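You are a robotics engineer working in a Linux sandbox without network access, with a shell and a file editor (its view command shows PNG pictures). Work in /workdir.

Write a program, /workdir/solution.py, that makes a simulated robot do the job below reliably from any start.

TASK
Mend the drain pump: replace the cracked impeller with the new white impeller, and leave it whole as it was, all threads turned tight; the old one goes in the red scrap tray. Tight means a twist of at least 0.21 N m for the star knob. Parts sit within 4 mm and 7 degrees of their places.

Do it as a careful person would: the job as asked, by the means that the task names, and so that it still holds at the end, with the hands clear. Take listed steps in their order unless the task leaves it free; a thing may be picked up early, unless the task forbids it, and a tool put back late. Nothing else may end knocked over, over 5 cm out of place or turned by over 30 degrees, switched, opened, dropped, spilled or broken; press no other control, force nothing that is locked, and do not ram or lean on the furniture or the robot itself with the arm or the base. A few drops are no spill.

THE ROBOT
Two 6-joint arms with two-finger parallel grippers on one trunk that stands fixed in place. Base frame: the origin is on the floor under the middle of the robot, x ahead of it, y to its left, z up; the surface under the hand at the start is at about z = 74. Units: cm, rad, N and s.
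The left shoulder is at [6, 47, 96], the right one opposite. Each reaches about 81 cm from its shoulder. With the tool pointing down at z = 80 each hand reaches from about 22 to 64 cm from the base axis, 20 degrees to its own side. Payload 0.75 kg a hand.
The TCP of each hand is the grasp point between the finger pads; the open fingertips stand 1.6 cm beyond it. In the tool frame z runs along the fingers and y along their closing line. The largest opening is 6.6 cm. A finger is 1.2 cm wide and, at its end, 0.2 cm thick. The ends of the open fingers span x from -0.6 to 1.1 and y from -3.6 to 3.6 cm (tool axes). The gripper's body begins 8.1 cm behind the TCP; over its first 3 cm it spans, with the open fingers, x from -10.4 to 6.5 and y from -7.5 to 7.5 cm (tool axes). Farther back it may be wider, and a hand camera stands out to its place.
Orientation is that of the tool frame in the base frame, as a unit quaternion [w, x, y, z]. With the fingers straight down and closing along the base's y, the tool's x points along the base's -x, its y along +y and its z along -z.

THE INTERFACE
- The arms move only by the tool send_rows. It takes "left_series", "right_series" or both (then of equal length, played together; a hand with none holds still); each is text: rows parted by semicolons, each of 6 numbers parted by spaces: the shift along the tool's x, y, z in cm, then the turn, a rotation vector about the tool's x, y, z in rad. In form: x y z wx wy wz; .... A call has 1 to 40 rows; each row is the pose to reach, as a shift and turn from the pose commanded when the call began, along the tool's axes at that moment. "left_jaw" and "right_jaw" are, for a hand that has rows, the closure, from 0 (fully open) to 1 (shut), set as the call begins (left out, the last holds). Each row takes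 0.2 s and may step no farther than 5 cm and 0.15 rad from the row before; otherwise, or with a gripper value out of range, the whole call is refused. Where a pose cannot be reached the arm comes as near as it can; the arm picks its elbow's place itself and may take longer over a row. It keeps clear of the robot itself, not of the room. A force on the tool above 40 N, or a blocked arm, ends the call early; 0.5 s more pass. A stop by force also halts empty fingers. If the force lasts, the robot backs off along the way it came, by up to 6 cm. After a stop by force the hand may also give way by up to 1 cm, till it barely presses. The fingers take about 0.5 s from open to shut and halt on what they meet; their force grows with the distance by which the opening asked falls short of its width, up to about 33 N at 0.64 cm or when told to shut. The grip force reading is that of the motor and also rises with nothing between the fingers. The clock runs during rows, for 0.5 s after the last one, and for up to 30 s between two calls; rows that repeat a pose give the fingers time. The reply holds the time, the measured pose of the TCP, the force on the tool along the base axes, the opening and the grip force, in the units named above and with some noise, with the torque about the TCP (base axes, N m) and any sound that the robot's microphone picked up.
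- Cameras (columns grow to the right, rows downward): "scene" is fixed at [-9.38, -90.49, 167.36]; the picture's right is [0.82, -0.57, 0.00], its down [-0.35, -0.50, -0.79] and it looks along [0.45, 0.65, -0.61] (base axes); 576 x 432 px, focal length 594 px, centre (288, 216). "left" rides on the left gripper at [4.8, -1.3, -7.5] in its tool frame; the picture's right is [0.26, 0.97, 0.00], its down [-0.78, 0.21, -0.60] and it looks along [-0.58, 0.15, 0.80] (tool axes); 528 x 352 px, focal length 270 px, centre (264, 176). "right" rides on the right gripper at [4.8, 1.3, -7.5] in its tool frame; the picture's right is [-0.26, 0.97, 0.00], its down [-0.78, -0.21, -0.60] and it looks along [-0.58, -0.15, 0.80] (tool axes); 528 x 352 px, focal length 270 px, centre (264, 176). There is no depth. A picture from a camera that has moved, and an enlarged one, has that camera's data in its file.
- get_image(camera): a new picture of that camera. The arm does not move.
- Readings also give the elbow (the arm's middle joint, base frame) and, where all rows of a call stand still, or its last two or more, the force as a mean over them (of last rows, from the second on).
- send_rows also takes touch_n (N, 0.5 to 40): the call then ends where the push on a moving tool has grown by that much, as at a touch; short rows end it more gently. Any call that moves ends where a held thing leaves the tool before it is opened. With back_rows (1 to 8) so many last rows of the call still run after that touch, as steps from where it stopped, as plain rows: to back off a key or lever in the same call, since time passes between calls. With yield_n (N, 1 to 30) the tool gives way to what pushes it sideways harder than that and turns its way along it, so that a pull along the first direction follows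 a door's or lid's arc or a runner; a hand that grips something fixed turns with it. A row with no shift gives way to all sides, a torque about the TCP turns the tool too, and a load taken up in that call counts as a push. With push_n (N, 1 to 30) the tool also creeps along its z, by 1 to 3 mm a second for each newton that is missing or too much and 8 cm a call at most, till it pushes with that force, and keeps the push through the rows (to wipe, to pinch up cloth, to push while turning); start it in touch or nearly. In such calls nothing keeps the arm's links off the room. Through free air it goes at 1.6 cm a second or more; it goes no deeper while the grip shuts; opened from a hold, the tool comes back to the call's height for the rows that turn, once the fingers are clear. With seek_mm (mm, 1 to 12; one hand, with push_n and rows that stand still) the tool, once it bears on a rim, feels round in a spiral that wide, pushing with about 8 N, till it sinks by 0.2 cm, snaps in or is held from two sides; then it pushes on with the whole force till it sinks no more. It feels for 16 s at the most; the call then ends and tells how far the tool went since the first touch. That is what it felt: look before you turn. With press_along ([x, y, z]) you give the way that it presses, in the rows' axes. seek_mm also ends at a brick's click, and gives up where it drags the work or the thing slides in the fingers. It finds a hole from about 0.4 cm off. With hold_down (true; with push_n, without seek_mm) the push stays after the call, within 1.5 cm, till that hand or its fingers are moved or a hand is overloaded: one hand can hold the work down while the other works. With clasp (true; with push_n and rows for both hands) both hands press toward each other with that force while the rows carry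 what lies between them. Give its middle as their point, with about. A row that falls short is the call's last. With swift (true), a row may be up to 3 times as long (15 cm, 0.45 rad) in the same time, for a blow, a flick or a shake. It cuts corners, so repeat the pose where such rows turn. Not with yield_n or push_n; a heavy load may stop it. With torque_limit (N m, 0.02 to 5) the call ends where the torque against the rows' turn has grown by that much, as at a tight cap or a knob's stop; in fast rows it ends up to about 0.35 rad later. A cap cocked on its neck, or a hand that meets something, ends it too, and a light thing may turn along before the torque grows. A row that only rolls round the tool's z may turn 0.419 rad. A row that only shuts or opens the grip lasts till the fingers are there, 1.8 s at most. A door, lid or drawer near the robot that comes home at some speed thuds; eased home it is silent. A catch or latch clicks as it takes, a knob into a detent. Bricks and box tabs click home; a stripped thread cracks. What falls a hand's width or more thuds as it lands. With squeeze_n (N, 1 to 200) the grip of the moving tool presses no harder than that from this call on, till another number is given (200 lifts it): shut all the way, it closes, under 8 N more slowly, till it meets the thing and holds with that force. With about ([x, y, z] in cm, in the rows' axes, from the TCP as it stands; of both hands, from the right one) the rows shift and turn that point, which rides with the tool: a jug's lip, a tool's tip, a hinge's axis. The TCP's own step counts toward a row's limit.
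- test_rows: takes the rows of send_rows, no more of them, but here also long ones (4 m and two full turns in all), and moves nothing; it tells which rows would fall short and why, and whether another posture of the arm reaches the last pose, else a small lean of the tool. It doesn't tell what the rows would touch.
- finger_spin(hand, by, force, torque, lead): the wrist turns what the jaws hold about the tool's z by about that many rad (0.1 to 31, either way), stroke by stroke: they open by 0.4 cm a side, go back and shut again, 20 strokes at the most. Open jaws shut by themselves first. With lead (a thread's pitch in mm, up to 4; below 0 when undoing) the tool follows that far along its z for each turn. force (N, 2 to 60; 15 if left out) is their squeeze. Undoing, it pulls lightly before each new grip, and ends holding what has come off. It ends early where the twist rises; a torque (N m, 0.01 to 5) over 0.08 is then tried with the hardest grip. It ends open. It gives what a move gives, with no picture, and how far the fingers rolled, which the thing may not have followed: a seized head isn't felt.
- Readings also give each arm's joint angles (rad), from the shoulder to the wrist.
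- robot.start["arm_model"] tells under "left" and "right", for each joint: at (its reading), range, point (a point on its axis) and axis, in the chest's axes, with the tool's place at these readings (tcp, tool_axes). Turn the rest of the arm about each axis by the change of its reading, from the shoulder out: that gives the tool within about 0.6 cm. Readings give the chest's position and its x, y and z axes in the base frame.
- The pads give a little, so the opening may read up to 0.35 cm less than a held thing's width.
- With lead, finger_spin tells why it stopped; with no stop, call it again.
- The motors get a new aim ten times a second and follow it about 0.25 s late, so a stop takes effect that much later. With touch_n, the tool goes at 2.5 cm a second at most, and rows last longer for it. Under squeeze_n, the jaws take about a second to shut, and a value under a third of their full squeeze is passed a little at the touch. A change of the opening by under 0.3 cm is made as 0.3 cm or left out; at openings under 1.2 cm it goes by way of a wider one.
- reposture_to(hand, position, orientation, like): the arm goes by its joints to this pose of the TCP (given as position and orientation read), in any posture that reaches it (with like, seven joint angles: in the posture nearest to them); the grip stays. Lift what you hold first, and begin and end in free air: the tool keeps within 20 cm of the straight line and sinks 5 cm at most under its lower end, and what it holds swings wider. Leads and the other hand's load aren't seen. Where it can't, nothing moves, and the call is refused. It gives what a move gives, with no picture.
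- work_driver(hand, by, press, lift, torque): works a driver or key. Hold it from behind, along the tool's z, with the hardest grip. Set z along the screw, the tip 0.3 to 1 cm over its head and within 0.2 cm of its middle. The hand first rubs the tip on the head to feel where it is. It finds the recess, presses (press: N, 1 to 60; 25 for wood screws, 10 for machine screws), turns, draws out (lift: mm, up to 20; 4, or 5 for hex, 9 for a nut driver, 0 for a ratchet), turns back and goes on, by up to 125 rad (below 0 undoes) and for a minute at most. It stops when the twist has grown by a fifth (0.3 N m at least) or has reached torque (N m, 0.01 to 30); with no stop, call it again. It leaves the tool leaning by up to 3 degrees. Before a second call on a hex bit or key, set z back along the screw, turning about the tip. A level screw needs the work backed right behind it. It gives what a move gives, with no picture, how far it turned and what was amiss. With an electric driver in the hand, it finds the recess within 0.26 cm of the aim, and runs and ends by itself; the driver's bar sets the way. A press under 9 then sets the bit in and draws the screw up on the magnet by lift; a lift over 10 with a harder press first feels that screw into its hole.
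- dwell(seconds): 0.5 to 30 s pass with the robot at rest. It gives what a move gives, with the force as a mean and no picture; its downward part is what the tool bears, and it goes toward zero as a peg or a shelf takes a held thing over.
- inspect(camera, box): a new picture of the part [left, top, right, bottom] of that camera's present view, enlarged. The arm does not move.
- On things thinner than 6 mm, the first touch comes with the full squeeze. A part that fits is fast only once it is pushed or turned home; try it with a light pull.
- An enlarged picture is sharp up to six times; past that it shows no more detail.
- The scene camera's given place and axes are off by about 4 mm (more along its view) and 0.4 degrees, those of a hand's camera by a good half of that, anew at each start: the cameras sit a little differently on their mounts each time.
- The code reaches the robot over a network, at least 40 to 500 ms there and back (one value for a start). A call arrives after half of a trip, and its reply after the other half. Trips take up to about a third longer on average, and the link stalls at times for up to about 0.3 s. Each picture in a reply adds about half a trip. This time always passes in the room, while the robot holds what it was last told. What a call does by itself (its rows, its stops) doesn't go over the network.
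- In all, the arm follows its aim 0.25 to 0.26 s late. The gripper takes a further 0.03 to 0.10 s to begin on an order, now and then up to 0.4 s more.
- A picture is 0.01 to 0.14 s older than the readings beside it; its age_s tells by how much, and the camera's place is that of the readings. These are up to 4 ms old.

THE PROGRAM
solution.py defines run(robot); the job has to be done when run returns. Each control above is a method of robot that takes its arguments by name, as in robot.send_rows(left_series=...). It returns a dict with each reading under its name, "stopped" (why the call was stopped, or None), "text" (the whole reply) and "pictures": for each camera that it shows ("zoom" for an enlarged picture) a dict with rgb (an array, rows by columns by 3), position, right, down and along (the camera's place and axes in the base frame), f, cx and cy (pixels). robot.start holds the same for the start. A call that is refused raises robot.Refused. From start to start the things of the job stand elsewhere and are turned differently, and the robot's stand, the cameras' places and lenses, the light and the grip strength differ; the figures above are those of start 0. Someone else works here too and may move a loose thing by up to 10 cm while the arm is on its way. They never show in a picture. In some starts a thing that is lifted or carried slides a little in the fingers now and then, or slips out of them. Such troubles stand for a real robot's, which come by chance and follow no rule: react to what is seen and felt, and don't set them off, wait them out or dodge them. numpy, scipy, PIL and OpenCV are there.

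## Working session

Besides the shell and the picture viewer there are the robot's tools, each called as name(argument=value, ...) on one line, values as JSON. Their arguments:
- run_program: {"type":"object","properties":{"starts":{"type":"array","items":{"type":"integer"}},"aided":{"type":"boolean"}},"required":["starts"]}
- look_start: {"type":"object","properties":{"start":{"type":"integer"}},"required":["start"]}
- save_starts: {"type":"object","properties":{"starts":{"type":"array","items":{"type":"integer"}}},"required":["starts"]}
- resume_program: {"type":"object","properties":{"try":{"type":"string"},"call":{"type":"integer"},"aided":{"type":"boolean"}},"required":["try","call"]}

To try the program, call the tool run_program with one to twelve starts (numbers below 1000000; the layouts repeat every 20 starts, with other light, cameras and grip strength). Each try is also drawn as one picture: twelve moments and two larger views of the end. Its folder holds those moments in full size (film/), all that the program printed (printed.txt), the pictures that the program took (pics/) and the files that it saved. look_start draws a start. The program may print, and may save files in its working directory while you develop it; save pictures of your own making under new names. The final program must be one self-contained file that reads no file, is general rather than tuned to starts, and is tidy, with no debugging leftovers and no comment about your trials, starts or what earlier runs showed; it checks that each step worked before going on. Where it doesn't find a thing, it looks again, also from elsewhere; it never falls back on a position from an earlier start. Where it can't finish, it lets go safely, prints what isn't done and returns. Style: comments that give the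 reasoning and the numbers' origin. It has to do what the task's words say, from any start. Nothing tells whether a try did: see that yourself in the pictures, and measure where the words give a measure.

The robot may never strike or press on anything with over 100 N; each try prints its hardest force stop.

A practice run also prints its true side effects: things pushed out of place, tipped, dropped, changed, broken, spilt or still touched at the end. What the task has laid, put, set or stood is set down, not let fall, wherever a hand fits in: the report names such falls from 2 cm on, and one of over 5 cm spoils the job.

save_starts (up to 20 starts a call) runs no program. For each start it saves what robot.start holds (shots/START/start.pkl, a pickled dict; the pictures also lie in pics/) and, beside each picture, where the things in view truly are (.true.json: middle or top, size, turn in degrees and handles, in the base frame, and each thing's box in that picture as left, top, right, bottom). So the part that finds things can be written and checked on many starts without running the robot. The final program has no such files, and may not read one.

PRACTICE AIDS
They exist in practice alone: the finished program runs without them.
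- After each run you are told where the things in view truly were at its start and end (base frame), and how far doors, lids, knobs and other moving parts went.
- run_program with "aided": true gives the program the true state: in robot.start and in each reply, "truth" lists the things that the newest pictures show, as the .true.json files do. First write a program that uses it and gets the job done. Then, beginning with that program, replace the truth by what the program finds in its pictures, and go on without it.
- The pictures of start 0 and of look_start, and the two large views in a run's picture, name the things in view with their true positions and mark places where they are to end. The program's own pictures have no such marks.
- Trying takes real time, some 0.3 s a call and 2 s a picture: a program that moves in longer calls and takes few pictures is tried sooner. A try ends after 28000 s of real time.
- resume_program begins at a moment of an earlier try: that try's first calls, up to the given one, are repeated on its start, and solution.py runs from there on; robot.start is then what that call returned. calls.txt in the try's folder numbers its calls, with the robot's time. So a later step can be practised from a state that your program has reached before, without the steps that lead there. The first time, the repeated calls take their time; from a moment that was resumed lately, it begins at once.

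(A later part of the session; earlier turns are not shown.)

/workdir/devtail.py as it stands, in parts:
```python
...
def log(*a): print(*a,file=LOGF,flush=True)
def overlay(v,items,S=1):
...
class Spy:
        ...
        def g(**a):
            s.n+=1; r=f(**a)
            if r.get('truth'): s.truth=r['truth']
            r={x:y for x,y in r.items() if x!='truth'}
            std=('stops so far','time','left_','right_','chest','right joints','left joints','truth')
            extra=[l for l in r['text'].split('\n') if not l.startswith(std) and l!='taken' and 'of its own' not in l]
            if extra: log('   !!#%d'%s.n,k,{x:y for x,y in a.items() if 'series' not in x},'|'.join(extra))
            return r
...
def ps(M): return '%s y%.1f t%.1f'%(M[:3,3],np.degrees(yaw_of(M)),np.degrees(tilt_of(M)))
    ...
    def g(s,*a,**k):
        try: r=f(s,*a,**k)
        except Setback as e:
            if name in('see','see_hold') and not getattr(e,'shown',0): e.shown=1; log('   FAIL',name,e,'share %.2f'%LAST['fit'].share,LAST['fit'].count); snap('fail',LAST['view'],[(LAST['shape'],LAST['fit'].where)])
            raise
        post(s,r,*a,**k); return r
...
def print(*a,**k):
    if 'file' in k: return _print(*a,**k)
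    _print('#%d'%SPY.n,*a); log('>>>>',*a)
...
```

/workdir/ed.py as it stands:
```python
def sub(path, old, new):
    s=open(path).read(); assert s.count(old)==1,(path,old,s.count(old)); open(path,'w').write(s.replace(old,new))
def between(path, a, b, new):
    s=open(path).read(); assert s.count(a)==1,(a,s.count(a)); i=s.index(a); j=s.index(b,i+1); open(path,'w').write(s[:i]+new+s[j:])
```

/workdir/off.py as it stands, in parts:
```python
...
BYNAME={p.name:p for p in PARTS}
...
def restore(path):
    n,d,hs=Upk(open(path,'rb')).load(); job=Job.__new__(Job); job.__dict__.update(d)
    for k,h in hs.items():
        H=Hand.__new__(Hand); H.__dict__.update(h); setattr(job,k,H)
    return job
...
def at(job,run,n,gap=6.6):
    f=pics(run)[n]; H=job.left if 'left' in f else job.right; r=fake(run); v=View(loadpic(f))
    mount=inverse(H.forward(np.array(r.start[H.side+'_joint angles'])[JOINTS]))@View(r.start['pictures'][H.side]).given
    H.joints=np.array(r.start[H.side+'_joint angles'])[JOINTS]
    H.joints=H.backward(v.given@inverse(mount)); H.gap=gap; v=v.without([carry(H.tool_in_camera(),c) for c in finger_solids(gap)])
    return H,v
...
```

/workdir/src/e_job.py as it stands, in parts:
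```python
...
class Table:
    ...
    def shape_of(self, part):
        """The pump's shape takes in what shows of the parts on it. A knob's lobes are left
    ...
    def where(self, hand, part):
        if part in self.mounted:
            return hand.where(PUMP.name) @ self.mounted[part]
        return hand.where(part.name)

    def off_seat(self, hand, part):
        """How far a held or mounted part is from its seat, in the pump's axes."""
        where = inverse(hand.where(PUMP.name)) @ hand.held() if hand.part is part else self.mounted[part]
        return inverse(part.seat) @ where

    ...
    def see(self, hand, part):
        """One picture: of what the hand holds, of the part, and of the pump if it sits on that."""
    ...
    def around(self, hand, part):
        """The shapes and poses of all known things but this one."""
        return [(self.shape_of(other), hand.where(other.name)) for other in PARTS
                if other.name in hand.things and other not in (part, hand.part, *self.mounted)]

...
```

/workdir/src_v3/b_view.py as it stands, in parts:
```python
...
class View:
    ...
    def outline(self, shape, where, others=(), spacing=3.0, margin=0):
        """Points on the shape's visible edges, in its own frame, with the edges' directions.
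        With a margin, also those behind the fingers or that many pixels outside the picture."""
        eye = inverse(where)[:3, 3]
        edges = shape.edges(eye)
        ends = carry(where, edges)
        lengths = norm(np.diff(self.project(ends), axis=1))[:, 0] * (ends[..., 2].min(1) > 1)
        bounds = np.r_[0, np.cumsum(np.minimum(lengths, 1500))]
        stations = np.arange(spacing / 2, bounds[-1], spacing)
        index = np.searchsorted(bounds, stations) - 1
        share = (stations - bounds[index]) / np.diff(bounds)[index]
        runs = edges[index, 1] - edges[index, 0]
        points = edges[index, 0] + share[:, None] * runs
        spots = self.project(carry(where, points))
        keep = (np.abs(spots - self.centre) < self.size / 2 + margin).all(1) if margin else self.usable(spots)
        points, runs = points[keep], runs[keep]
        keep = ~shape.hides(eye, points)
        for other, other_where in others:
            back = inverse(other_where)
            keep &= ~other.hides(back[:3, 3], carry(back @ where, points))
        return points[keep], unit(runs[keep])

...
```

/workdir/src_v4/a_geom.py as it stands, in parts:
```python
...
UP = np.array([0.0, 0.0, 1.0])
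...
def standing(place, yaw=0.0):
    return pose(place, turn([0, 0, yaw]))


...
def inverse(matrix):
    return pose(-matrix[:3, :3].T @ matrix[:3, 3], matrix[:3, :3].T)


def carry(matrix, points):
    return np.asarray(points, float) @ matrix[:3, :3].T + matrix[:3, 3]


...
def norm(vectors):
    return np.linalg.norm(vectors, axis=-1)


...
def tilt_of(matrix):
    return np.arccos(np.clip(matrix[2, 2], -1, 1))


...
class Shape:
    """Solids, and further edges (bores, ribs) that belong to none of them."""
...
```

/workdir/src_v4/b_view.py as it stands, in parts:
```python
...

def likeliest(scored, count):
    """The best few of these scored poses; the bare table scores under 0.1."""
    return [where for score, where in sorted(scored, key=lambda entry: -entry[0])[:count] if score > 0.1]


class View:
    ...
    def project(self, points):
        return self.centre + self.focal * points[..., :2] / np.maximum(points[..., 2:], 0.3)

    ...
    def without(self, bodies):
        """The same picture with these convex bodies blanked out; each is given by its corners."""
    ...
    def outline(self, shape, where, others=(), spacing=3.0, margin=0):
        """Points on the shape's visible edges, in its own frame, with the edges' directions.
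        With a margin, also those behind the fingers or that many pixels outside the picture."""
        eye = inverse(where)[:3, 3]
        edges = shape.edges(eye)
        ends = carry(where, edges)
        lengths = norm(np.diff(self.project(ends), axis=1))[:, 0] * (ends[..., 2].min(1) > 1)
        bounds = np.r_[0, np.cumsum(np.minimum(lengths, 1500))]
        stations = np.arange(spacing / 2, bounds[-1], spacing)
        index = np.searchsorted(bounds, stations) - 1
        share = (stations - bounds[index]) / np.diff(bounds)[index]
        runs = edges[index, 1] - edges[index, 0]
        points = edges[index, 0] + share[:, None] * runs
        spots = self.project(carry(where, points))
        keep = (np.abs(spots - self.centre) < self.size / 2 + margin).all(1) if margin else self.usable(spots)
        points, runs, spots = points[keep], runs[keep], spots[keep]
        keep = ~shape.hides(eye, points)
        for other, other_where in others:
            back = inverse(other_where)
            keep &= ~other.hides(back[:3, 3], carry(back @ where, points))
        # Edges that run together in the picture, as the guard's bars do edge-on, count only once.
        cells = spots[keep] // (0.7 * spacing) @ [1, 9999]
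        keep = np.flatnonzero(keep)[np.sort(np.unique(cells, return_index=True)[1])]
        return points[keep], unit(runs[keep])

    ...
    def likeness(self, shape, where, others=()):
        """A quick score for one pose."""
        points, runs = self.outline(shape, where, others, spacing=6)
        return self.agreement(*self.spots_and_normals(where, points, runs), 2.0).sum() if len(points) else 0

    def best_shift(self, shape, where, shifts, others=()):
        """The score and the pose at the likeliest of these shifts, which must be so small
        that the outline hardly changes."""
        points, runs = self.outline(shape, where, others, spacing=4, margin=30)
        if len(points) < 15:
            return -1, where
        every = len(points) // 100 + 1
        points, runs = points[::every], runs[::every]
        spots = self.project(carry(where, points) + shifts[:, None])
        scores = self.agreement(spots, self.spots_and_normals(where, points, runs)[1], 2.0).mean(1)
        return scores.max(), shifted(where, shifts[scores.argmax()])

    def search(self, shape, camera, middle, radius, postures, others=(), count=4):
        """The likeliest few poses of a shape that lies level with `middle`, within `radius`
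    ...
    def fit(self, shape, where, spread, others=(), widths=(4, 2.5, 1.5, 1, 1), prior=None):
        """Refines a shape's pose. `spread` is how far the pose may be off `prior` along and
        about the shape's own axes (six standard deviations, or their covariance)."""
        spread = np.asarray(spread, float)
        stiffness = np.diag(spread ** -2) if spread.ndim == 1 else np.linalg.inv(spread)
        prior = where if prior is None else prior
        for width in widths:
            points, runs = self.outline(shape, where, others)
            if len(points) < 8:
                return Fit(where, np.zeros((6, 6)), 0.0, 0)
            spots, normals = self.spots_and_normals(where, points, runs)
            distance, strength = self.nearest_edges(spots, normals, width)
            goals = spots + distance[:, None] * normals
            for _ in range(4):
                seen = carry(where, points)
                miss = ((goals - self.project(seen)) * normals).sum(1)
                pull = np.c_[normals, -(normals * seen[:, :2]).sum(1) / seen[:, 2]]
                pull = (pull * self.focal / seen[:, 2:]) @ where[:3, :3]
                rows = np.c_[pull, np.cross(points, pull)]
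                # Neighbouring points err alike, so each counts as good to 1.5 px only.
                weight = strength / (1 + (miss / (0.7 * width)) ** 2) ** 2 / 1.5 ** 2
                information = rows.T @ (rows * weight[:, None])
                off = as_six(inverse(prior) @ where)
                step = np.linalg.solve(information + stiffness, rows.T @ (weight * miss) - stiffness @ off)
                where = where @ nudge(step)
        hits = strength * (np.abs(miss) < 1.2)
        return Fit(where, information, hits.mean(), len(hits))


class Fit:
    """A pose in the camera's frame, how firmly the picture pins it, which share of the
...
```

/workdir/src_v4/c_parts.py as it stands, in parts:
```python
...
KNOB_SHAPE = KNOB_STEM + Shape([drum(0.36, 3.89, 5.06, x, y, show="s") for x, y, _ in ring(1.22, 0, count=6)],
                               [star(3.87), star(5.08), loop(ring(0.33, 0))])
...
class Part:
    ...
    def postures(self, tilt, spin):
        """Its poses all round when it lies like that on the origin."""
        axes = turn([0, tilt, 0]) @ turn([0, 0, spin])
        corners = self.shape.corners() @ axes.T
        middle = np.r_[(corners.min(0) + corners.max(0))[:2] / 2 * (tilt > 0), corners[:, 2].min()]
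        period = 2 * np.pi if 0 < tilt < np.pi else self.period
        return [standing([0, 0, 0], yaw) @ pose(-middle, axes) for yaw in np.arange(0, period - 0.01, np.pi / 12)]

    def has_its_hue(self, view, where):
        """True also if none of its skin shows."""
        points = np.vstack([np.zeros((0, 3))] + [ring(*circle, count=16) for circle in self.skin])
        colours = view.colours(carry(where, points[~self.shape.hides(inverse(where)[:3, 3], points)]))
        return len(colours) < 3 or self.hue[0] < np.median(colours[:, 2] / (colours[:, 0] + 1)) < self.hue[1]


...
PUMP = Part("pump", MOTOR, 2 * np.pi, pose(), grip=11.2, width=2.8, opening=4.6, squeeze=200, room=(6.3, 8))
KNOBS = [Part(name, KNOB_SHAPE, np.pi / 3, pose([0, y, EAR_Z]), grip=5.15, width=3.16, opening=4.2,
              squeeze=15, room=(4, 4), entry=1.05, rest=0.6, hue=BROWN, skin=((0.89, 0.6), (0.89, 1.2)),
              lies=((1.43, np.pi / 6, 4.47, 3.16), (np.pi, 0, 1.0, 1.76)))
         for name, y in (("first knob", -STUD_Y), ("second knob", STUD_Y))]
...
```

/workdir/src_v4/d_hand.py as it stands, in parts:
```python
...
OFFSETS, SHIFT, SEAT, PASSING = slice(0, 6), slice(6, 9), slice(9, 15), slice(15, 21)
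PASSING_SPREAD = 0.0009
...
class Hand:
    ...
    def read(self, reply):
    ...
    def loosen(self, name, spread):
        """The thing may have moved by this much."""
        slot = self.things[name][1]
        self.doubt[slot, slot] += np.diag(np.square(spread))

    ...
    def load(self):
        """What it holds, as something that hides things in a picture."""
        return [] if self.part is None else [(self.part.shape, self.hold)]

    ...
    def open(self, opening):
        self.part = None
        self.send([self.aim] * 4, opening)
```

```bash
cd /workdir && awk '/STEP 7/{f=1} f' runs/058_start32/log.txt | grep -v "settled\|test_rows" | cut -c1-235 | sed -n '1,22p;50,84p'
```

```text
=== STEP 7 fitting the white impeller attempt 0 cpu 22
   #344 spot white impeller [ 50.   -38.    74.01] [(0.7, 99), (0.71, 98), (0.62, 101), (0.59, 91), (0.68, 49), (0.68, 49)] [ 52.77 -46.01  74.61] y19.9 t1.6
   #346 spot white impeller [ 52.75 -46.    74.15] [(0.74, 142), (0.72, 143), (0.67, 143), (0.61, 144), (0.61, 138), (0.53, 149)] [ 52.25 -45.9   75.74] y-134.7 t178.9
   #346 r obs white impeller True 0.77/64 [ 52.38 -45.92  75.41] y156.9 t179.0
      truth impeller [53.1, -45.5, 75.8] y-71.0 t0 | impeller [54.7, 14.4, 75.4] y-34.0 t0
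   #348 bare white impeller [ 43.1  -27.88  74.02]
   #353 r obs white impeller True 0.83/99 [ 52.5  -45.91  75.25] y-53.0 t179.4
   #355 r obs white impeller True 0.82/114 [ 52.48 -45.93  75.24] y172.8 t179.2
>>>> Setback in fitting the white impeller : the fingers stand 0.45 cm apart at the white impeller
     at fit_impeller:1583 > fetch:1235 > take_fallen:1221 > take:1184 > shut:873
CKPT 7_1 359
      truth motor [34.2, -14.7, 77.5] y-88.0 t0 | housing [26.9, -40.8, 77.3] y-89.0 t0 | impeller [51.0, -61.0, 75.0] y12.0 t0 | knob [30.7, -54.8, 76.5] y27.0 t0 | knob [38.5, -50.5, 76.5] y25.0 t0 | impeller [54.7, 14.4, 75.4] y-34.
=== STEP 7 fitting the white impeller attempt 1 cpu 31
   #366 r obs pump True 0.85/219 [ 33.61 -14.88  74.02] y1.5 t0.0
--- recovered []
   #368 spot white impeller [ 52.48 -45.93  74.02] [(0.51, 102), (0.68, 53), (0.47, 107), (0.48, 100), (0.45, 102), (0.56, 62)] [ 49.63 -60.17  76.14] y-167.1 t177.1
   #370 spot white impeller [ 49.62 -60.14  73.81] [(0.78, 144), (0.78, 144), (0.62, 131), (0.59, 143), (0.55, 141), (0.51, 136)] [ 50.2  -61.21  74.18] y11.9 t0.6
   #370 r obs white impeller True 0.79/144 [ 50.2  -61.21  74.17] y12.1 t0.6
      truth impeller [51.0, -61.0, 75.0] y12.0 t0 | impeller [54.7, 14.4, 75.4] y-34.0 t0
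   #374 r obs white impeller True 0.76/224 [ 50.23 -61.25  74.04] y12.2 t0.4
   #378 r obs white impeller True 0.75/272 [ 50.23 -61.24  74.  ] y12.2 t0.5
   #382 r shut t 925.3 [ 50.39 -61.23  76.18] gap 3.68 F [ 0.8 -0.2 -0.9] M [-0.04, -0.05, -0.03] q6 -2.107
      truth motor [34.2, -14.7, 77.5] y-88.0 t0 | guard [34.3, -30.7, 75.4] y-89.0 t0 | housing [26.9, -40.8, 77.3] y-89.0 t0 | impeller [34.2, -14.7, 80.6] y92.0 t0 | knob [30.7, -54.8, 76.5] y27.0 t0 | knob [38.5, -50.5, 76.5] y25.0 
CKPT 8 403
=== STEP 8 fitting the lint guard attempt 0 cpu 41
   #406 spot lint guard [ 33.71 -30.91  74.01] [(0.9, 221), (0.9, 218), (0.89, 220), (0.78, 223), (0.77, 225), (0.76, 224)] [ 33.74 -31.01  74.18] y1.4 t1.6
   #408 spot lint guard [ 33.7  -31.16  73.7 ] [(0.76, 307), (0.65, 303), (0.63, 303), (0.62, 306), (0.56, 303), (0.77, 155)] [ 33.74 -30.95  76.95] y6.8 t178.8
   #408 r obs lint guard True 0.79/154 [ 33.74 -30.95  76.95] y6.3 t178.8
      truth guard [34.3, -30.7, 75.4] y-89.0 t0
   #413 r obs lint guard True 0.80/233 [ 33.77 -30.92  76.99] y-17.2 t179.6
   #415 r obs lint guard True 0.77/277 [ 33.76 -30.91  76.98] y-140.5 t179.9
   #419 r shut t 1000.5 [ 34.55 -30.98  76.46] gap 5.04 F [ 0.3 -0.3 -0.6] M [0.0, 0.01, 0.0] q6 0.246
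   #420 hold lint guard True 0.79/263 [-0.85 -0.02  0.02] y-16.7 t146.0
   #425 hold lint guard True 0.81/258 [-0.86  0.01  0.05] y-21.5 t146.8
   #426 r push [-0. -0. -2.] goal [ 34.52 -31.44  77.22] t 1013.1 [ 34.53 -31.58  77.4 ] gap 5.04 F [-1.7 -0.8  3.8] M [0.0, 0.02, -0.04] q6 -2.786
   #432 spot lint guard [ 35.01 -31.8   74.01] [(0.85, 84), (0.85, 84), (0.85, 84), (0.83, 83), (0.66, 132), (0.83, 80)] [ 35.18 -31.63  76.92] y-116.6 t92.3
   #434 spot lint guard [ 33.76 -31.03  73.86] [(0.84, 131), (0.83, 125), (0.81, 127), (0.82, 124), (0.81, 126), (0.81, 124)] [ 35.29 -31.55  76.78] y-143.3 t91.7
   #434 r obs lint guard True 0.66/171 [ 35.27 -31.58  76.78] y-146.9 t91.5
      truth guard [34.5, -30.7, 76.6] y67.0 t90
   #444 r obs lint guard False 0.41/448 [ 35.27 -31.58  76.78] y-146.9 t91.5
   FAIL see the lint guard isn't where it was share 0.41 448
>>>> Setback in fitting the lint guard : the lint guard isn't where it was
     at put_on:1606 > fetch:1235 > take_fallen:1219 > see:959
CKPT 8_1 444
      truth motor [34.2, -14.7, 77.5] y-88.0 t0 | guard [34.5, -30.7, 76.6] y67.0 t90 | housing [26.9, -40.8, 77.3] y-89.0 t0 | impeller [34.2, -14.7, 80.6] y92.0 t0 | knob [30.7, -54.8, 76.5] y27.0 t0 | knob [38.5, -50.5, 76.5] y25.0 
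=== STEP 8 fitting the lint guard attempt 1 cpu 60
   #451 r obs pump True 0.86/225 [ 33.62 -14.91  74.01] y1.5 t0.0
--- recovered ['white impeller']
   #453 spot lint guard [ 35.27 -31.58  74.01] [(0.89, 86), (0.89, 85), (0.86, 90), (0.88, 83), (0.89, 80), (0.87, 82)] [ 35.04 -31.62  77.03] y-137.1 t91.8
   #455 spot lint guard [ 33.66 -30.92  73.98] [(0.84, 129), (0.84, 124), (0.84, 124), (0.82, 129), (0.83, 125), (0.83, 124)] [ 35.14 -31.62  76.73] y-119.8 t91.1
   #455 r obs lint guard True 0.68/158 [ 35.18 -31.6   76.64] y-120.8 t91.3
      truth guard [34.5, -30.7, 76.6] y67.0 t90
   #461 r obs lint guard False 0.38/473 [ 35.18 -31.6   76.64] y-120.8 t91.3
   FAIL see the lint guard isn't where it was share 0.36 466
>>>> Setback in fitting the lint guard : the lint guard isn't where it was
     at put_on:1606 > fetch:1235 > take_fallen:1219 > see:959
CKPT 8_2 461
```

```bash
cd /workdir && cat > t7.py <<'E'
exec(open('off.py').read())
import re,sys,os
cases=[]
for lg in sorted(glob.glob('runs/0[3-5]*/log.txt')):
    run=lg.split('/')[1]; L=open(lg).read().split('\n'); ck=None
    for i,l in enumerate(L):
        if l.startswith('CKPT'): ck='runs/%s/ck_%s.pkl'%(run,l.split()[1])
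        m=re.match(r'\s+#(\d+) spot ([a-z ]+) \[([^\]]+)\]',l)
        if m and m[2]!='pump' and i+2<len(L) and re.match(r'\s+#%s . obs'%m[1],L[i+1]) and 'truth' in L[i+2]:
            place=np.array(m[3].split(),float)
            T=[(np.array(eval(c)),float(t)) for c,t in re.findall(r'(\[[^\]]+\]) y\S+ t(\d+)',L[i+2])]
            if not T: continue
            c,t=min(T,key=lambda e:norm(e[0][:2]-place[:2]))
            k=ck or next(iter(sorted(glob.glob('runs/%s/ck_*.pkl'%run),key=os.path.getmtime)),None)
            if k and norm(c[:2]-place[:2])<4: cases.append((run,k,int(m[1]),m[2],place,c,t))
up=[c for c in cases if c[6]<15 and c[0]>='048']; fall=[c for c in cases if c[6]>=15]
cases=fall+up[::1]
if len(sys.argv)<2: print(len(up),len(fall)); sys.exit()
out=[]
for run,k,n,name,place,c,t in cases[int(sys.argv[1])::2]:
    try:
        job=restore(k); H,v=at(job,run,n); part=BYNAME[name]; job.mounted.pop(part,None); H.part=None
    except Exception as e: continue
    shape,camera=part.shape,H.camera()
    others=[(o,inverse(camera)@w) for o,w in job.around(H,part)]
    bodies=[carry(w,s.corners) for o,w in others for s in o.solids]
    clear=v.without([b for b in bodies if carry(camera,b)[:,2].max()>place[2]+1.2]); res=[]
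    ways=[(0,0)]+[l[:2] for l in part.lies]+([(a,s) for a in (0.5,1) for s in np.arange(0,part.period-0.01,np.pi/6)] if place[2]>78 else [])
    for w,(tilt,spin) in enumerate(ways):
        for s in clear.search(shape,camera,place+0.4*UP,4,part.postures(tilt,spin),count=6):
            f=v.fit(shape,s,[0.7,0.7,0.7,0.1,0.1,0.2],others,(5,4,2.5,1.5,1,1))
            if f.share>0.45 and f.count>30: res.append((tilt,w>len(part.lies),f.share,f.count,part.has_its_hue(v,f.where),camera@f.where))
    out.append((run,n,name,c,t,res))
pickle.dump(out,open('ways%s.pkl'%sys.argv[1],'wb'))
E
export OMP_NUM_THREADS=1 OPENBLAS_NUM_THREADS=1; python3 t7.py; (python3 t7.py 0 & python3 t7.py 1; wait) 2>&1 | tail -5; ls -la ways*
```

```text
169 32
-rw-r--r-- 1 agent agent 95526 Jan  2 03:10 ways0.pkl
-rw-r--r-- 1 agent agent 74373 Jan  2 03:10 ways1.pkl
```

```bash
cd /workdir && awk '/STEP 2/{f=1} /attempt 2/{f=0} /STEP 3/{exit} f' runs/058_start40/log.txt | grep -v "settled\|test_rows" | cut -c1-200 | head -44;  grep "truth.*knob" runs/058_start40/log.txt | cut -c1-200 | sed -n 3,9p
```

```text
=== STEP 2 taking off the first knob attempt 0 cpu 9
   #46 bare first knob [ 38.09 -50.85  74.  ]
   #48 r obs pump True 0.81/241 [ 34.09 -14.85  74.  ] y0.0 t0.0
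      mounted first knob True 0.85/92 [-0.01 -0.02 -0.26] y37.0 t0.5
   #52 r obs pump True 0.66/305 [ 34.09 -14.86  74.  ] y0.1 t0.0
      mounted first knob True 0.76/127 [ 0.01 -0.03 -0.29] y37.2 t0.8
   #54 r shut t 138.5 [ 34.16 -20.7   84.81] gap 3.06 F [1.9 1.6 0. ] M [-0.21, 0.31, -0.04] q6 1.651
   #55 r roll -4.19 False t 141.9 [ 33.93 -20.63  84.85] gap 3.06 F [-3.4 -2.5  1.8] M [0.07, -0.08, -0.03] q6 -2.532
   #58 r obs pump True 0.78/353 [ 34.1  -14.88  74.  ] y-0.3 t0.0
      mounted first knob True 0.76/177 [-0.02 -0.05 -0.12] y37.1 t0.7
   #61 r shut t 156.4 [ 34.15 -20.67  85.06] gap 3.12 F [ 0.3 -0.6  0.1] M [0.03, -0.21, 0.01] q6 1.663
   #62 r roll -4.19 False t 162.8 [ 33.94 -20.58  85.08] gap 3.12 F [0.6 1.2 2.1] M [-0.09, 0.08, -0.12] q6 -2.520
   #65 r obs pump True 0.79/350 [ 34.12 -14.9   74.  ] y-0.5 t0.0
      mounted first knob True 0.80/173 [-0.01 -0.06 -0.06] y36.7 t0.4
   #68 r shut t 177.3 [ 34.11 -20.66  85.1 ] gap 3.12 F [1.4 0.3 0.6] M [-0.08, -0.02, -0.01] q6 1.672
   #69 r roll -4.19 False t 184.1 [ 33.95 -20.6   85.12] gap 3.12 F [-1.2 -0.5  2.7] M [-0.07, 0.1, -0.11] q6 -2.508
   #72 r obs pump True 0.83/350 [ 34.12 -14.92  74.  ] y-0.5 t0.0
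      mounted first knob True 0.79/195 [-0.01 -0.05  0.02] y36.1 t0.4
   #75 r shut t 199.0 [ 34.04 -20.62  85.2 ] gap 3.12 F [1.1 0.6 1. ] M [-0.13, 0.18, -0.01] q6 1.681
   #76 r roll -4.19 False t 204.6 [ 33.96 -20.58  85.2 ] gap 3.12 F [0.  0.7 2.1] M [0.05, 0.09, -0.11] q6 -2.496
   #79 r obs pump True 0.82/369 [ 34.11 -14.91  74.  ] y-0.6 t0.0
      mounted first knob True 0.79/196 [-0.02 -0.04  0.07] y35.1 t0.7
   #81 r shut t 217.3 [ 34.06 -20.66  85.19] gap 3.12 F [-0.9 -0.3 -0.4] M [0.1, -0.15, -0.01] q6 1.695
   #82 r roll -4.19 False t 223.3 [ 33.83 -20.65  85.24] gap 3.12 F [-2.6 -1.8  2.6] M [-0.08, 0.0, -0.03] q6 -2.482
   #85 r obs pump True 0.80/364 [ 34.07 -14.97  74.  ] y-1.1 t0.0
      mounted first knob True 0.77/196 [-0.03 -0.05  0.13] y35.3 t0.7
   #87 r shut t 236.1 [ 33.96 -20.72  85.3 ] gap 3.12 F [-0.4 -0.8  0.2] M [0.11, -0.05, 0.0] q6 1.709
   #88 r roll -4.19 False t 242.1 [ 33.84 -20.65  85.35] gap 3.12 F [-2.  -1.   0.8] M [0.1, -0.04, -0.1] q6 -2.470
   #91 r obs pump True 0.80/363 [ 34.04 -14.98  74.  ] y-1.3 t0.0
      mounted first knob True 0.77/198 [-0.02 -0.05  0.19] y34.4 t0.7
   #93 r shut t 254.6 [ 33.88 -20.78  85.3 ] gap 3.12 F [1.9 0.  0.7] M [-0.09, 0.17, 0.02] q6 1.724
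   #94 r roll -4.19 False t 259.8 [ 33.86 -20.69  85.43] gap 3.12 F [-2.3 -0.4  1.9] M [0.06, 0.01, -0.06] q6 -2.452
   #97 r obs pump True 0.82/356 [ 34.06 -15.    74.  ] y-1.4 t0.0
      mounted first knob True 0.77/199 [-0.02 -0.05  0.27] y33.5 t0.7
   #101 r shut t 276.5 [ 33.91 -20.85  85.37] gap 3.12 F [1.2 1.4 0.7] M [-0.07, 0.22, 0.01] q6 1.744
   #102 r roll -4.19 False t 282.1 [ 33.76 -20.72  85.5 ] gap 3.12 F [-3.2 -1.8  2.2] M [0.05, -0.03, -0.06] q6 -2.438
   #105 r obs pump True 0.80/354 [ 34.02 -14.98  74.  ] y-1.5 t0.0
      mounted first knob True 0.75/201 [-0.02 -0.05  0.33] y33.3 t0.9
   #107 r shut t 294.9 [ 33.91 -20.77  85.41] gap 3.12 F [ 1.7  0.9 -0.4] M [-0.09, -0.07, 0.06] q6 1.751
   #108 r roll -4.19 False t 300.5 [ 33.79 -20.73  85.43] gap 3.12 F [-1.1 -1.8  0.3] M [0.19, -0.02, -0.05] q6 -2.429
   #111 r obs pump True 0.81/353 [ 34.04 -15.04  74.  ] y-1.6 t0.0
      mounted first knob True 0.77/204 [-0.02 -0.06  0.39] y32.3 t0.7
   #113 r shut t 312.9 [ 33.91 -20.82  85.45] gap 3.12 F [1.5 1.3 0.1] M [-0.1, -0.03, 0.01] q6 1.765
   #114 r roll -4.19 False t 317.3 [ 33.78 -20.76  85.47] gap 3.12 F [ 0.5 -0.4 -0.4] M [0.03, -0.05, -0.05] q6 -2.412
      truth motor [34.3, -15.3, 77.5] y-92.0 t0 | housing [32.9, -15.2, 82.6] y-92.0 t0 | impeller [50.6, -42.1, 75.8] y-54.0 t0 | knob [34.5, -9.6, 82.5] y-92.0 t0 | knob [34.2, -21.0, 83.2] y23.0 t3
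      truth motor [34.3, -15.3, 77.5] y-92.0 t0 | housing [32.9, -15.2, 82.6] y-92.0 t0 | impeller [50.6, -42.1, 75.8] y-54.0 t0 | knob [34.5, -9.6, 82.5] y-92.0 t0 | knob [34.2, -21.0, 83.2] y17.0 t1
      truth motor [34.3, -15.3, 77.5] y-92.0 t0 | housing [32.9, -15.2, 82.6] y-92.0 t0 | impeller [50.6, -42.1, 75.8] y-54.0 t0 | knob [34.5, -9.6, 82.5] y-92.0 t0 | knob [34.2, -21.0, 83.2] y20.0 t1
      truth motor [34.3, -15.3, 77.5] y-92.0 t0 | housing [32.9, -15.2, 82.6] y-92.0 t0 | impeller [50.6, -42.1, 75.8] y-54.0 t0 | knob [34.5, -9.6, 82.5] y-92.0 t0 | knob [34.1, -21.0, 83.2] y18.0 t1
      truth motor [34.3, -15.3, 77.5] y-92.0 t0 | housing [32.9, -15.2, 82.6] y-92.0 t0 | impeller [50.6, -42.1, 75.8] y-54.0 t0 | knob [34.5, -9.6, 82.5] y-92.0 t0 | knob [34.2, -21.0, 83.2] y21.0 t2
      truth motor [34.3, -15.3, 77.5] y-92.0 t0 | housing [32.9, -15.2, 82.6] y-92.0 t0 | impeller [50.6, -42.1, 75.8] y-54.0 t0 | knob [34.5, -9.6, 82.5] y-92.0 t0 | knob [38.2, -51.2, 76.5] y23.0 t0
      truth motor [33.4, -15.5, 77.5] y-85.0 t0 | housing [32.1, -15.6, 82.6] y-85.0 t0 | impeller [50.6, -42.1, 75.8] y-54.0 t0 | knob [28.7, -55.2, 76.5] y24.0 t0 | knob [38.2, -51.2, 76.5] y23.0 t0
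```

```bash
cd /workdir && for r in runs/048_* runs/058_*; do echo -n "$r: "; for k in first second; do grep "mounted $k knob" $r/log.txt | sed -n '2p;$p' | sed 's/.*\[\(.*\)\].*/\1/' | awk '{printf "%s ",$3}'; done; echo; done; cat > t8.py <<'E'
exec(open('off.py').read())
D=pickle.load(open('ways0.pkl','rb'))+pickle.load(open('ways1.pkl','rb'))
def ev(score,verbose=False):
    bad=[0,0]
    for run,n,name,c,t,res in D:
        R=[r for r in res if r[2]>0.58 and r[3]>40 and r[4]]
        if not R: ok=False; b=None
        else:
            b=max(R,key=score); ok=abs(np.degrees(tilt_of(b[5]))-t)<20
        if not ok:
            bad[t>=15]+=1
            if verbose:
                G=[r for r in res if abs(np.degrees(tilt_of(r[5]))-t)<20]; g=max(G,key=score) if G else None
                print(run,n,name,t,b and '%.2f/%d t%.0f'%(b[2],b[3],np.degrees(tilt_of(b[5]))),'| right:',g and '%.2f/%d %s'%g[2:5])
    return bad
print(len(D),'share',ev(lambda r:r[2]-0.1*r[1]))
for tau in (0.3,0.4,0.5,0.55,0.6):
    print(tau,[ev(lambda r:(r[2]-tau-0.05*r[1])*r[3]**p) for p in (1,0.5,0.25)])
ev(lambda r:(r[2]-0.5-0.05*r[1])*r[3]**0.5,True)
E
python3 t8.py
```

```text
runs/048_start10: -0.03 -0.07 -0.02 0.01 
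runs/048_start14: 0.04 0.06 0.05 0.03 
runs/048_start17: -0.04 0.52 -0.01 0.6 
runs/048_start21: 0.04 -0. 0.02 0.05 
runs/048_start22: 0.02 -0.01 0.02 -0.01 
runs/048_start24: 0.04 0.02 0.04 0.06 
runs/048_start26: -0.05 -0.02 -0.05 0.03 
runs/048_start27: -0.02 -0.03 -0.02 -0.02 
runs/048_start29: -0.01 -0. -0.03 0.01 
runs/048_start3: -0.08 0.47 -0.1 0.63 
runs/048_start5: -0.07 0.07 0. 0.11 
runs/048_start8: 0.06 0. 0.04 0.06 
runs/058_start30: 0.01 0.06 -0.03 0.16 
runs/058_start31: 0.04 0.01 0.05 0.05 
runs/058_start32: -0.11 0.52 -0.03 0.51 
runs/058_start33: -0. -0.01 -0.01 0.04 
runs/058_start35: -0.1 0.05 0.04 0.06 
runs/058_start36: 0.06 0.06 0.06 0.08 
runs/058_start37: -0.16 0.44 -0.1 0.57 
runs/058_start38: 0.03 0.06 -0.01 0.11 
runs/058_start39: 0.03 0.14 0.03 0.13 
runs/058_start40: -0.29 0.4 -0.09 0.55 
runs/058_start43: -0.1 0.05 -0.01 0.07 
runs/058_start45: -0.09 -0.04 -0.03 -0.05 
56 share [4, 0]
0.3 [[2, 2], [2, 0], [2, 0]]
0.4 [[2, 2], [2, 0], [2, 0]]
0.5 [[2, 0], [2, 0], [2, 0]]
0.55 [[2, 0], [2, 0], [2, 0]]
0.6 [[2, 0], [2, 0], [2, 0]]
054_start5 481 first knob 0.0 None | right: 0.69/86 False
054_start5 508 first knob 0.0 None | right: None
```

save_starts(starts=[21,22,24,26,27,29,30,31,32,33,35,36,37,38,39,40,43,45])

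```text
shots/21: start.pkl, pics/000_scene.true.json, pics/000_right.true.json, pics/000_left.true.json
shots/22: start.pkl, pics/000_scene.true.json, pics/000_right.true.json, pics/000_left.true.json
shots/24: start.pkl, pics/000_scene.true.json, pics/000_right.true.json, pics/000_left.true.json
shots/26: start.pkl, pics/000_scene.true.json, pics/000_right.true.json, pics/000_left.true.json
shots/27: start.pkl, pics/000_scene.true.json, pics/000_right.true.json, pics/000_left.true.json
shots/29: start.pkl, pics/000_scene.true.json, pics/000_right.true.json, pics/000_left.true.json
shots/30: start.pkl, pics/000_scene.true.json, pics/000_right.true.json, pics/000_left.true.json
shots/31: start.pkl, pics/000_scene.true.json, pics/000_right.true.json, pics/000_left.true.json
shots/32: start.pkl, pics/000_scene.true.json, pics/000_right.true.json, pics/000_left.true.json
shots/33: start.pkl, pics/000_scene.true.json, pics/000_right.true.json, pics/000_left.true.json
shots/35: start.pkl, pics/000_scene.true.json, pics/000_right.true.json, pics/000_left.true.json
shots/36: start.pkl, pics/000_scene.true.json, pics/000_right.true.json, pics/000_left.true.json
shots/37: start.pkl, pics/000_scene.true.json, pics/000_right.true.json, pics/000_left.true.json
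shots/38: start.pkl, pics/000_scene.true.json, pics/000_right.true.json, pics/000_left.true.json
shots/39: start.pkl, pics/000_scene.true.json, pics/000_right.true.json, pics/000_left.true.json
shots/40: start.pkl, pics/000_scene.true.json, pics/000_right.true.json, pics/000_left.true.json
shots/43: start.pkl, pics/000_scene.true.json, pics/000_right.true.json, pics/000_left.true.json
shots/45: start.pkl, pics/000_scene.true.json, pics/000_right.true.json, pics/000_left.true.json
```

```bash
cd /workdir && python3 - <<'E'
exec(open('ed.py').read())
V='src/b_view.py'
sub(V,'''        points, runs, spots = points[keep], runs[keep], spots[keep]
''','''        points, runs = points[keep], runs[keep]
''')
sub(V,'''        # Edges that run together in the picture, as the guard's bars do edge-on, count only once.
        cells = spots[keep] // (0.7 * spacing) @ [1, 9999]
        keep = np.flatnonzero(keep)[np.sort(np.unique(cells, return_index=True)[1])]
''','')
sub(V,'''def likeliest(scored, count):''','''def distinct(spots, cell):
    """The indices of one spot for each cell of so many pixels. Edges that run together in a
    picture, as the guard's bars do edge-on, must score only once."""
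    return np.sort(np.unique(spots // cell @ [1, 9999], return_index=True)[1])


def likeliest(scored, count):''')
sub(V,'''        every = len(points) // 100 + 1
        points, runs = points[::every], runs[::every]
''','''        keep = distinct(self.project(carry(where, points)), 3)
        keep = keep[::len(keep) // 100 + 1]
        points, runs = points[keep], runs[keep]
''')
sub(V,'''        hits = strength * (np.abs(miss) < 1.2)
''','''        hits = (strength * (np.abs(miss) < 1.2))[distinct(spots, 2)]
''')
E
cat o1.py | head -20
cat > t6.py <<'E'
exec(open('off.py').read())
import re
for run in ('058_start40','058_start37','058_start32','058_start35','058_start43'):
    job=restore(f'runs/{run}/ck_2.pkl'); L=open(f'runs/{run}/log.txt').read().split('STEP 2')[1].split('\n')
    ns=[int(re.match(r'\s+#(\d+)',l)[1]) for l in L if 'obs pump' in l][:4]; out=[]
    for n in ns:
        H,v=at(job,run,n,4.2); H.loosen('pump',[0.05,0.05,0,0,0,0.01]); H.doubt[PASSING,PASSING]+=np.eye(6)*PASSING_SPREAD**2; H.look=lambda:v
        job.see(H,KNOBS[0]); out.append(job.off_seat(H,KNOBS[0])[2,3])
        if n==ns[1] and run=='058_start40':
            w=inverse(H.camera()); cv2.imwrite('m0.png',overlay(v,[(job.shape_of(PUMP),w@H.where('pump')),(Shape([],KNOB_SHAPE.marks),w@job.where(H,KNOBS[0]))],2)[...,::-1])
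    print(run,np.round(out,2),[l.split('[')[1].split(']')[0].split()[2] for l in L if 'mounted' in l][:4],np.round(H.errors[SEAT],3),'f',v.focal)
E
export OMP_NUM_THREADS=1 OPENBLAS_NUM_THREADS=1; python3 t6.py
```

```text
import sys,re,glob,pickle,json
from PIL import Image
for _f in ['a_geom','b_view','c_parts','d_hand','e_job']: exec(open(f'/workdir/src/{_f}.py').read())
np.set_printoptions(precision=2,suppress=True,linewidth=200)
def loadpic(f):
    j=json.load(open(f.replace('.png','.json'))); j['rgb']=np.array(Image.open(f).convert('RGB')); return j
class R: pass
def picfiles(run):
    calls=[l.split() for l in open(f'runs/{run}/calls.txt')]
    n=[int(c[0]) for c in calls if c and c[0].isdigit() and c[-1] in('get_image','inspect')]
    fs=sorted(f for f in glob.glob(f'runs/{run}/pics/*.png') if not f.split('/')[-1].startswith('000'))
    return dict(zip(n,sorted(fs,key=lambda f:int(f.split('/')[-1].split('_')[0]))))
def fake(run):
    r=R(); r.start=pickle.load(open('shots/%d/start.pkl'%(int(run.split('start')[1])),'rb')); return r
if __name__=='__main__':
    run=sys.argv[1]; r=fake(run); job=Job(r); P=picfiles(run); L=open(f'runs/{run}/log.txt').read().split('\n')
    step=0; truth=None; rows=[]
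    for i,l in enumerate(L):
        m=re.match(r'=== STEP (\d+)',l)
        if m: step=int(m[1])
058_start40 [-0.21 -0.27 -0.12 -0.06] ['-0.26', '-0.29', '-0.12', '-0.06'] [ 0.08  0.01 -0.02  0.   -0.   -0.  ] f 270.2
058_start37 [-0.11 -0.16 -0.06  0.02] ['-0.11', '-0.16', '-0.05', '0.01'] [ 0.06  0.01 -0.01 -0.   -0.    0.  ] f 270.2
058_start32 [-0.06 -0.12 -0.01  0.08] ['-0.11', '-0.11', '0.01', '0.08'] [ 0.03 -0.   -0.    0.   -0.   -0.  ] f 270.2
058_start35 [-0.01 -0.02 -0.01  0.05] ['-0.03', '-0.1', '-0.02', '0.06'] [ 0.02 -0.01  0.   -0.   -0.   -0.  ] f 270.2
058_start43 [-0.09 -0.1  -0.    0.05] ['-0.05', '-0.1', '-0.01', '0.07'] [ 0.05 -0.01  0.01 -0.   -0.    0.  ] f 270.2
```

View /workdir/m0.png

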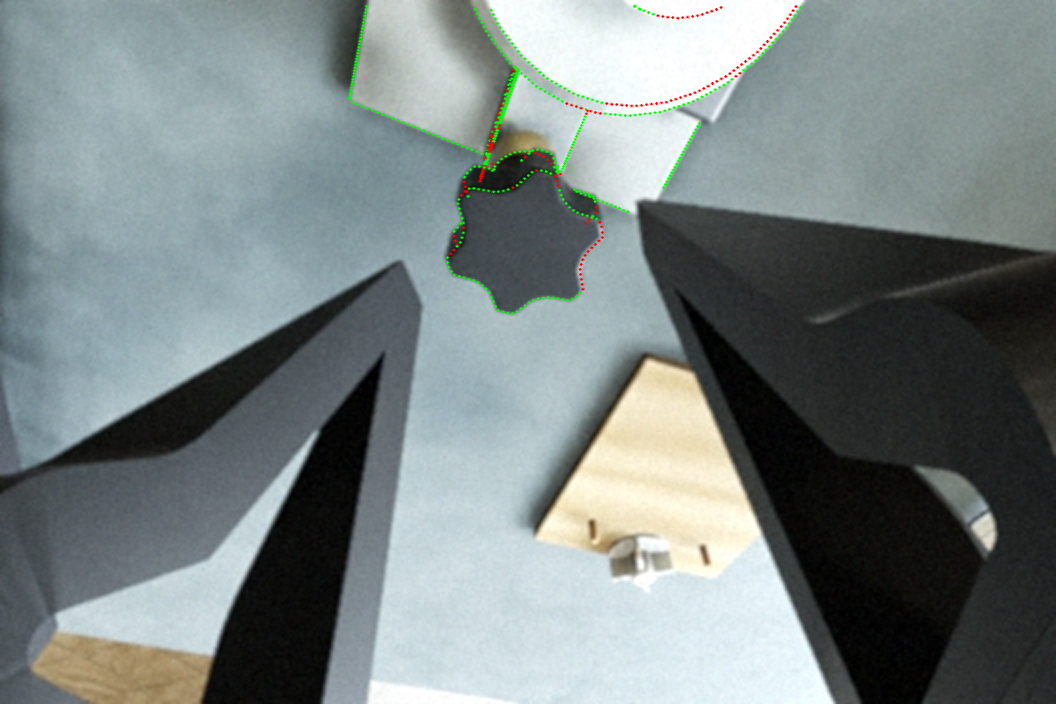

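```bash
cd /workdir && export OMP_NUM_THREADS=1 OPENBLAS_NUM_THREADS=1; (python3 t7.py 0 & python3 t7.py 1; wait) 2>&1 | tail -5; python3 t8.py
```

```text
195 share [26, 0]
0.3 [[2, 2], [3, 0], [5, 0]]
0.4 [[2, 2], [5, 0], [7, 0]]
0.5 [[2, 0], [5, 0], [10, 0]]
0.55 [[4, 0], [6, 0], [12, 0]]
0.6 [[5, 0], [7, 0], [14, 0]]
058_start37 513 lint guard 0.0 0.78/153 t178 | right: 0.66/308 True
058_start39 367 lint guard 0.0 0.91/155 t180 | right: 0.72/315 True
054_start5 481 first knob 0.0 None | right: 0.73/83 False
054_start5 508 first knob 0.0 None | right: None
058_start37 636 lint guard 0.0 0.78/155 t178 | right: 0.67/307 True
```

```bash
cd /workdir && cat > t6.py <<'E'
exec(open('t7.py').read().split('if len(sys.argv)<2')[0])
D={(d[0],d[1]):d for d in pickle.load(open('ways0.pkl','rb'))+pickle.load(open('ways1.pkl','rb'))}
tot={}
for run,k,n,name,place,c,t in cases:
    if t>15 or (run,n) not in D or place[2]>78: continue
    res=D[run,n][5]; best=max([r[2] for r in res if r[0]==0] or [0])
    if best>0.78 and name!='lint guard': continue
    job=restore(k); H,v=at(job,run,n); part=BYNAME[name]; job.mounted.pop(part,None); H.part=None
    shape,camera=part.shape,H.camera()
    S=v.search(shape,camera,place+0.4*UP,4,part.postures(0,0),count=6); row=[]
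    for W in ((5,4,2.5,1.5,1,1),(2.5,1.5,1,1),(1.5,1.5,1,1,1)):
        row.append(max(v.fit(shape,s,[0.7,0.7,0.7,0.1,0.1,0.2],(),W).share for s in S))
    other=max([(r[2]-0.5)*r[3] for r in res if r[0]>0] or [0]); mine=max([(r[2]-0.5)*r[3] for r in res if r[0]==0] or [0])
    tot.setdefault(name,[]).append(row+[other/max(mine,1)])
    if name=='lint guard' and row[0]<0.8: print(run,n,np.round(row,2),'%.0f vs %.0f'%(mine,other))
for k,r in tot.items(): r=np.array(r); print(k,len(r),'mean',r.mean(0),'min',r.min(0),'max ratio',np.sort(r[:,3])[-4:])
E
export OMP_NUM_THREADS=1 OPENBLAS_NUM_THREADS=1; python3 t6.py
```

```text
058_start32 408 [0.77 0.77 0.81] 83 vs 43
058_start37 513 [0.66 0.66 0.67] 48 vs 44
058_start37 636 [0.67 0.66 0.65] 51 vs 43
058_start39 367 [0.72 0.71 0.72] 68 vs 64
lint guard 25 mean [0.9  0.89 0.9  0.5 ] min [0.66 0.66 0.65 0.41] max ratio [0.52 0.85 0.9  0.93]
white impeller 8 mean [0.71 0.71 0.71 0.66] min [0.64 0.64 0.64 0.34] max ratio [0.63 0.81 0.82 1.03]
housing 1 mean [0.67 0.68 0.68 0.  ] min [0.67 0.68 0.68 0.  ] max ratio [0.]
first knob 2 mean [0.56 0.56 0.55 0.  ] min [0.4  0.41 0.4  0.  ] max ratio [0. 0.]
cracked impeller 1 mean [0.77 0.75 0.74 0.36] min [0.77 0.75 0.74 0.36] max ratio [0.36]
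```

```bash
cd /workdir && cat > t6.py <<'E'
exec(open('t7.py').read().split('if len(sys.argv)<2')[0])
D={(d[0],d[1]):d for d in pickle.load(open('ways0.pkl','rb'))+pickle.load(open('ways1.pkl','rb'))}
E=lambda r:(r[2]-0.5)*r[3]
rat=[]
for (run,n),d in D.items():
    if d[4]>15:
        R=[r for r in d[5] if r[2]>0.58 and r[4]]
        rat.append((round(max([E(r) for r in R if tilt_of(r[5])<0.3] or [0])/max([E(r) for r in R if abs(np.degrees(tilt_of(r[5]))-d[4])<20]),2),d[2],d[4]))
print(sorted(rat)[-6:])
ims=[]
for run,k,n,name,place,c,t in cases:
    if t>15 or (run,n) not in D or place[2]>78: continue
    res=D[run,n][5]; best=max([r[2] for r in res if r[0]==0] or [0])
    if best>0.78 or name not in('lint guard','white impeller'): continue
    job=restore(k); H,v=at(job,run,n); part=BYNAME[name]; job.mounted.pop(part,None); H.part=None
    shape,camera=part.shape,H.camera(); ref=lambda s,W=(5,4,2.5,1.5,1,1):v.fit(shape,s,[0.7,0.7,0.7,0.1,0.1,0.2],(),W)
    b=max((ref(s) for s in v.search(shape,camera,place+0.4*UP,4,part.postures(0,0),count=6)),key=Fit.merit)
    b2=ref(max((b.where@standing([0,0,0],y) for y in np.arange(0,part.period,0.065)),key=lambda w:v.likeness(shape,w)),(2.5,1.5,1,1))
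    S=v.search(shape,camera,place+0.4*UP,1.5,[standing([0,0,0],y) for y in np.arange(0,part.period,0.09)],count=10)
    b3=max((ref(s,(2.5,1.5,1,1)) for s in S),key=Fit.merit)
    print(run,n,name,*['%.2f %s |'%(f.share,ps(camera@f.where)) for f in (b,b2,b3)],sorted([(round(E(r)),round(np.degrees(tilt_of(r[5])))) for r in res if r[0]>0])[-1:])
E
export OMP_NUM_THREADS=1 OPENBLAS_NUM_THREADS=1; python3 t6.py
```

```text
[(np.float64(0.0), 'white impeller', 90.0), (np.float64(0.0), 'white impeller', 90.0), (np.float64(0.0), 'white impeller', 108.0), (np.float64(0.62), 'white impeller', 26.0), (np.float64(0.98), 'lint guard', 180.0), (np.float64(0.99), 'lint guard', 180.0)]Traceback (most recent call last):
  File "/workdir/t6.py", line 15, in <module>
    job=restore(k); H,v=at(job,run,n); part=BYNAME[name]; job.mounted.pop(part,None); H.part=None
                        ~~^^^^^^^^^^^
  File "<string>", line 19, in at
  File "<string>", line 14, in fake
TypeError: 'list' object is not callable
```

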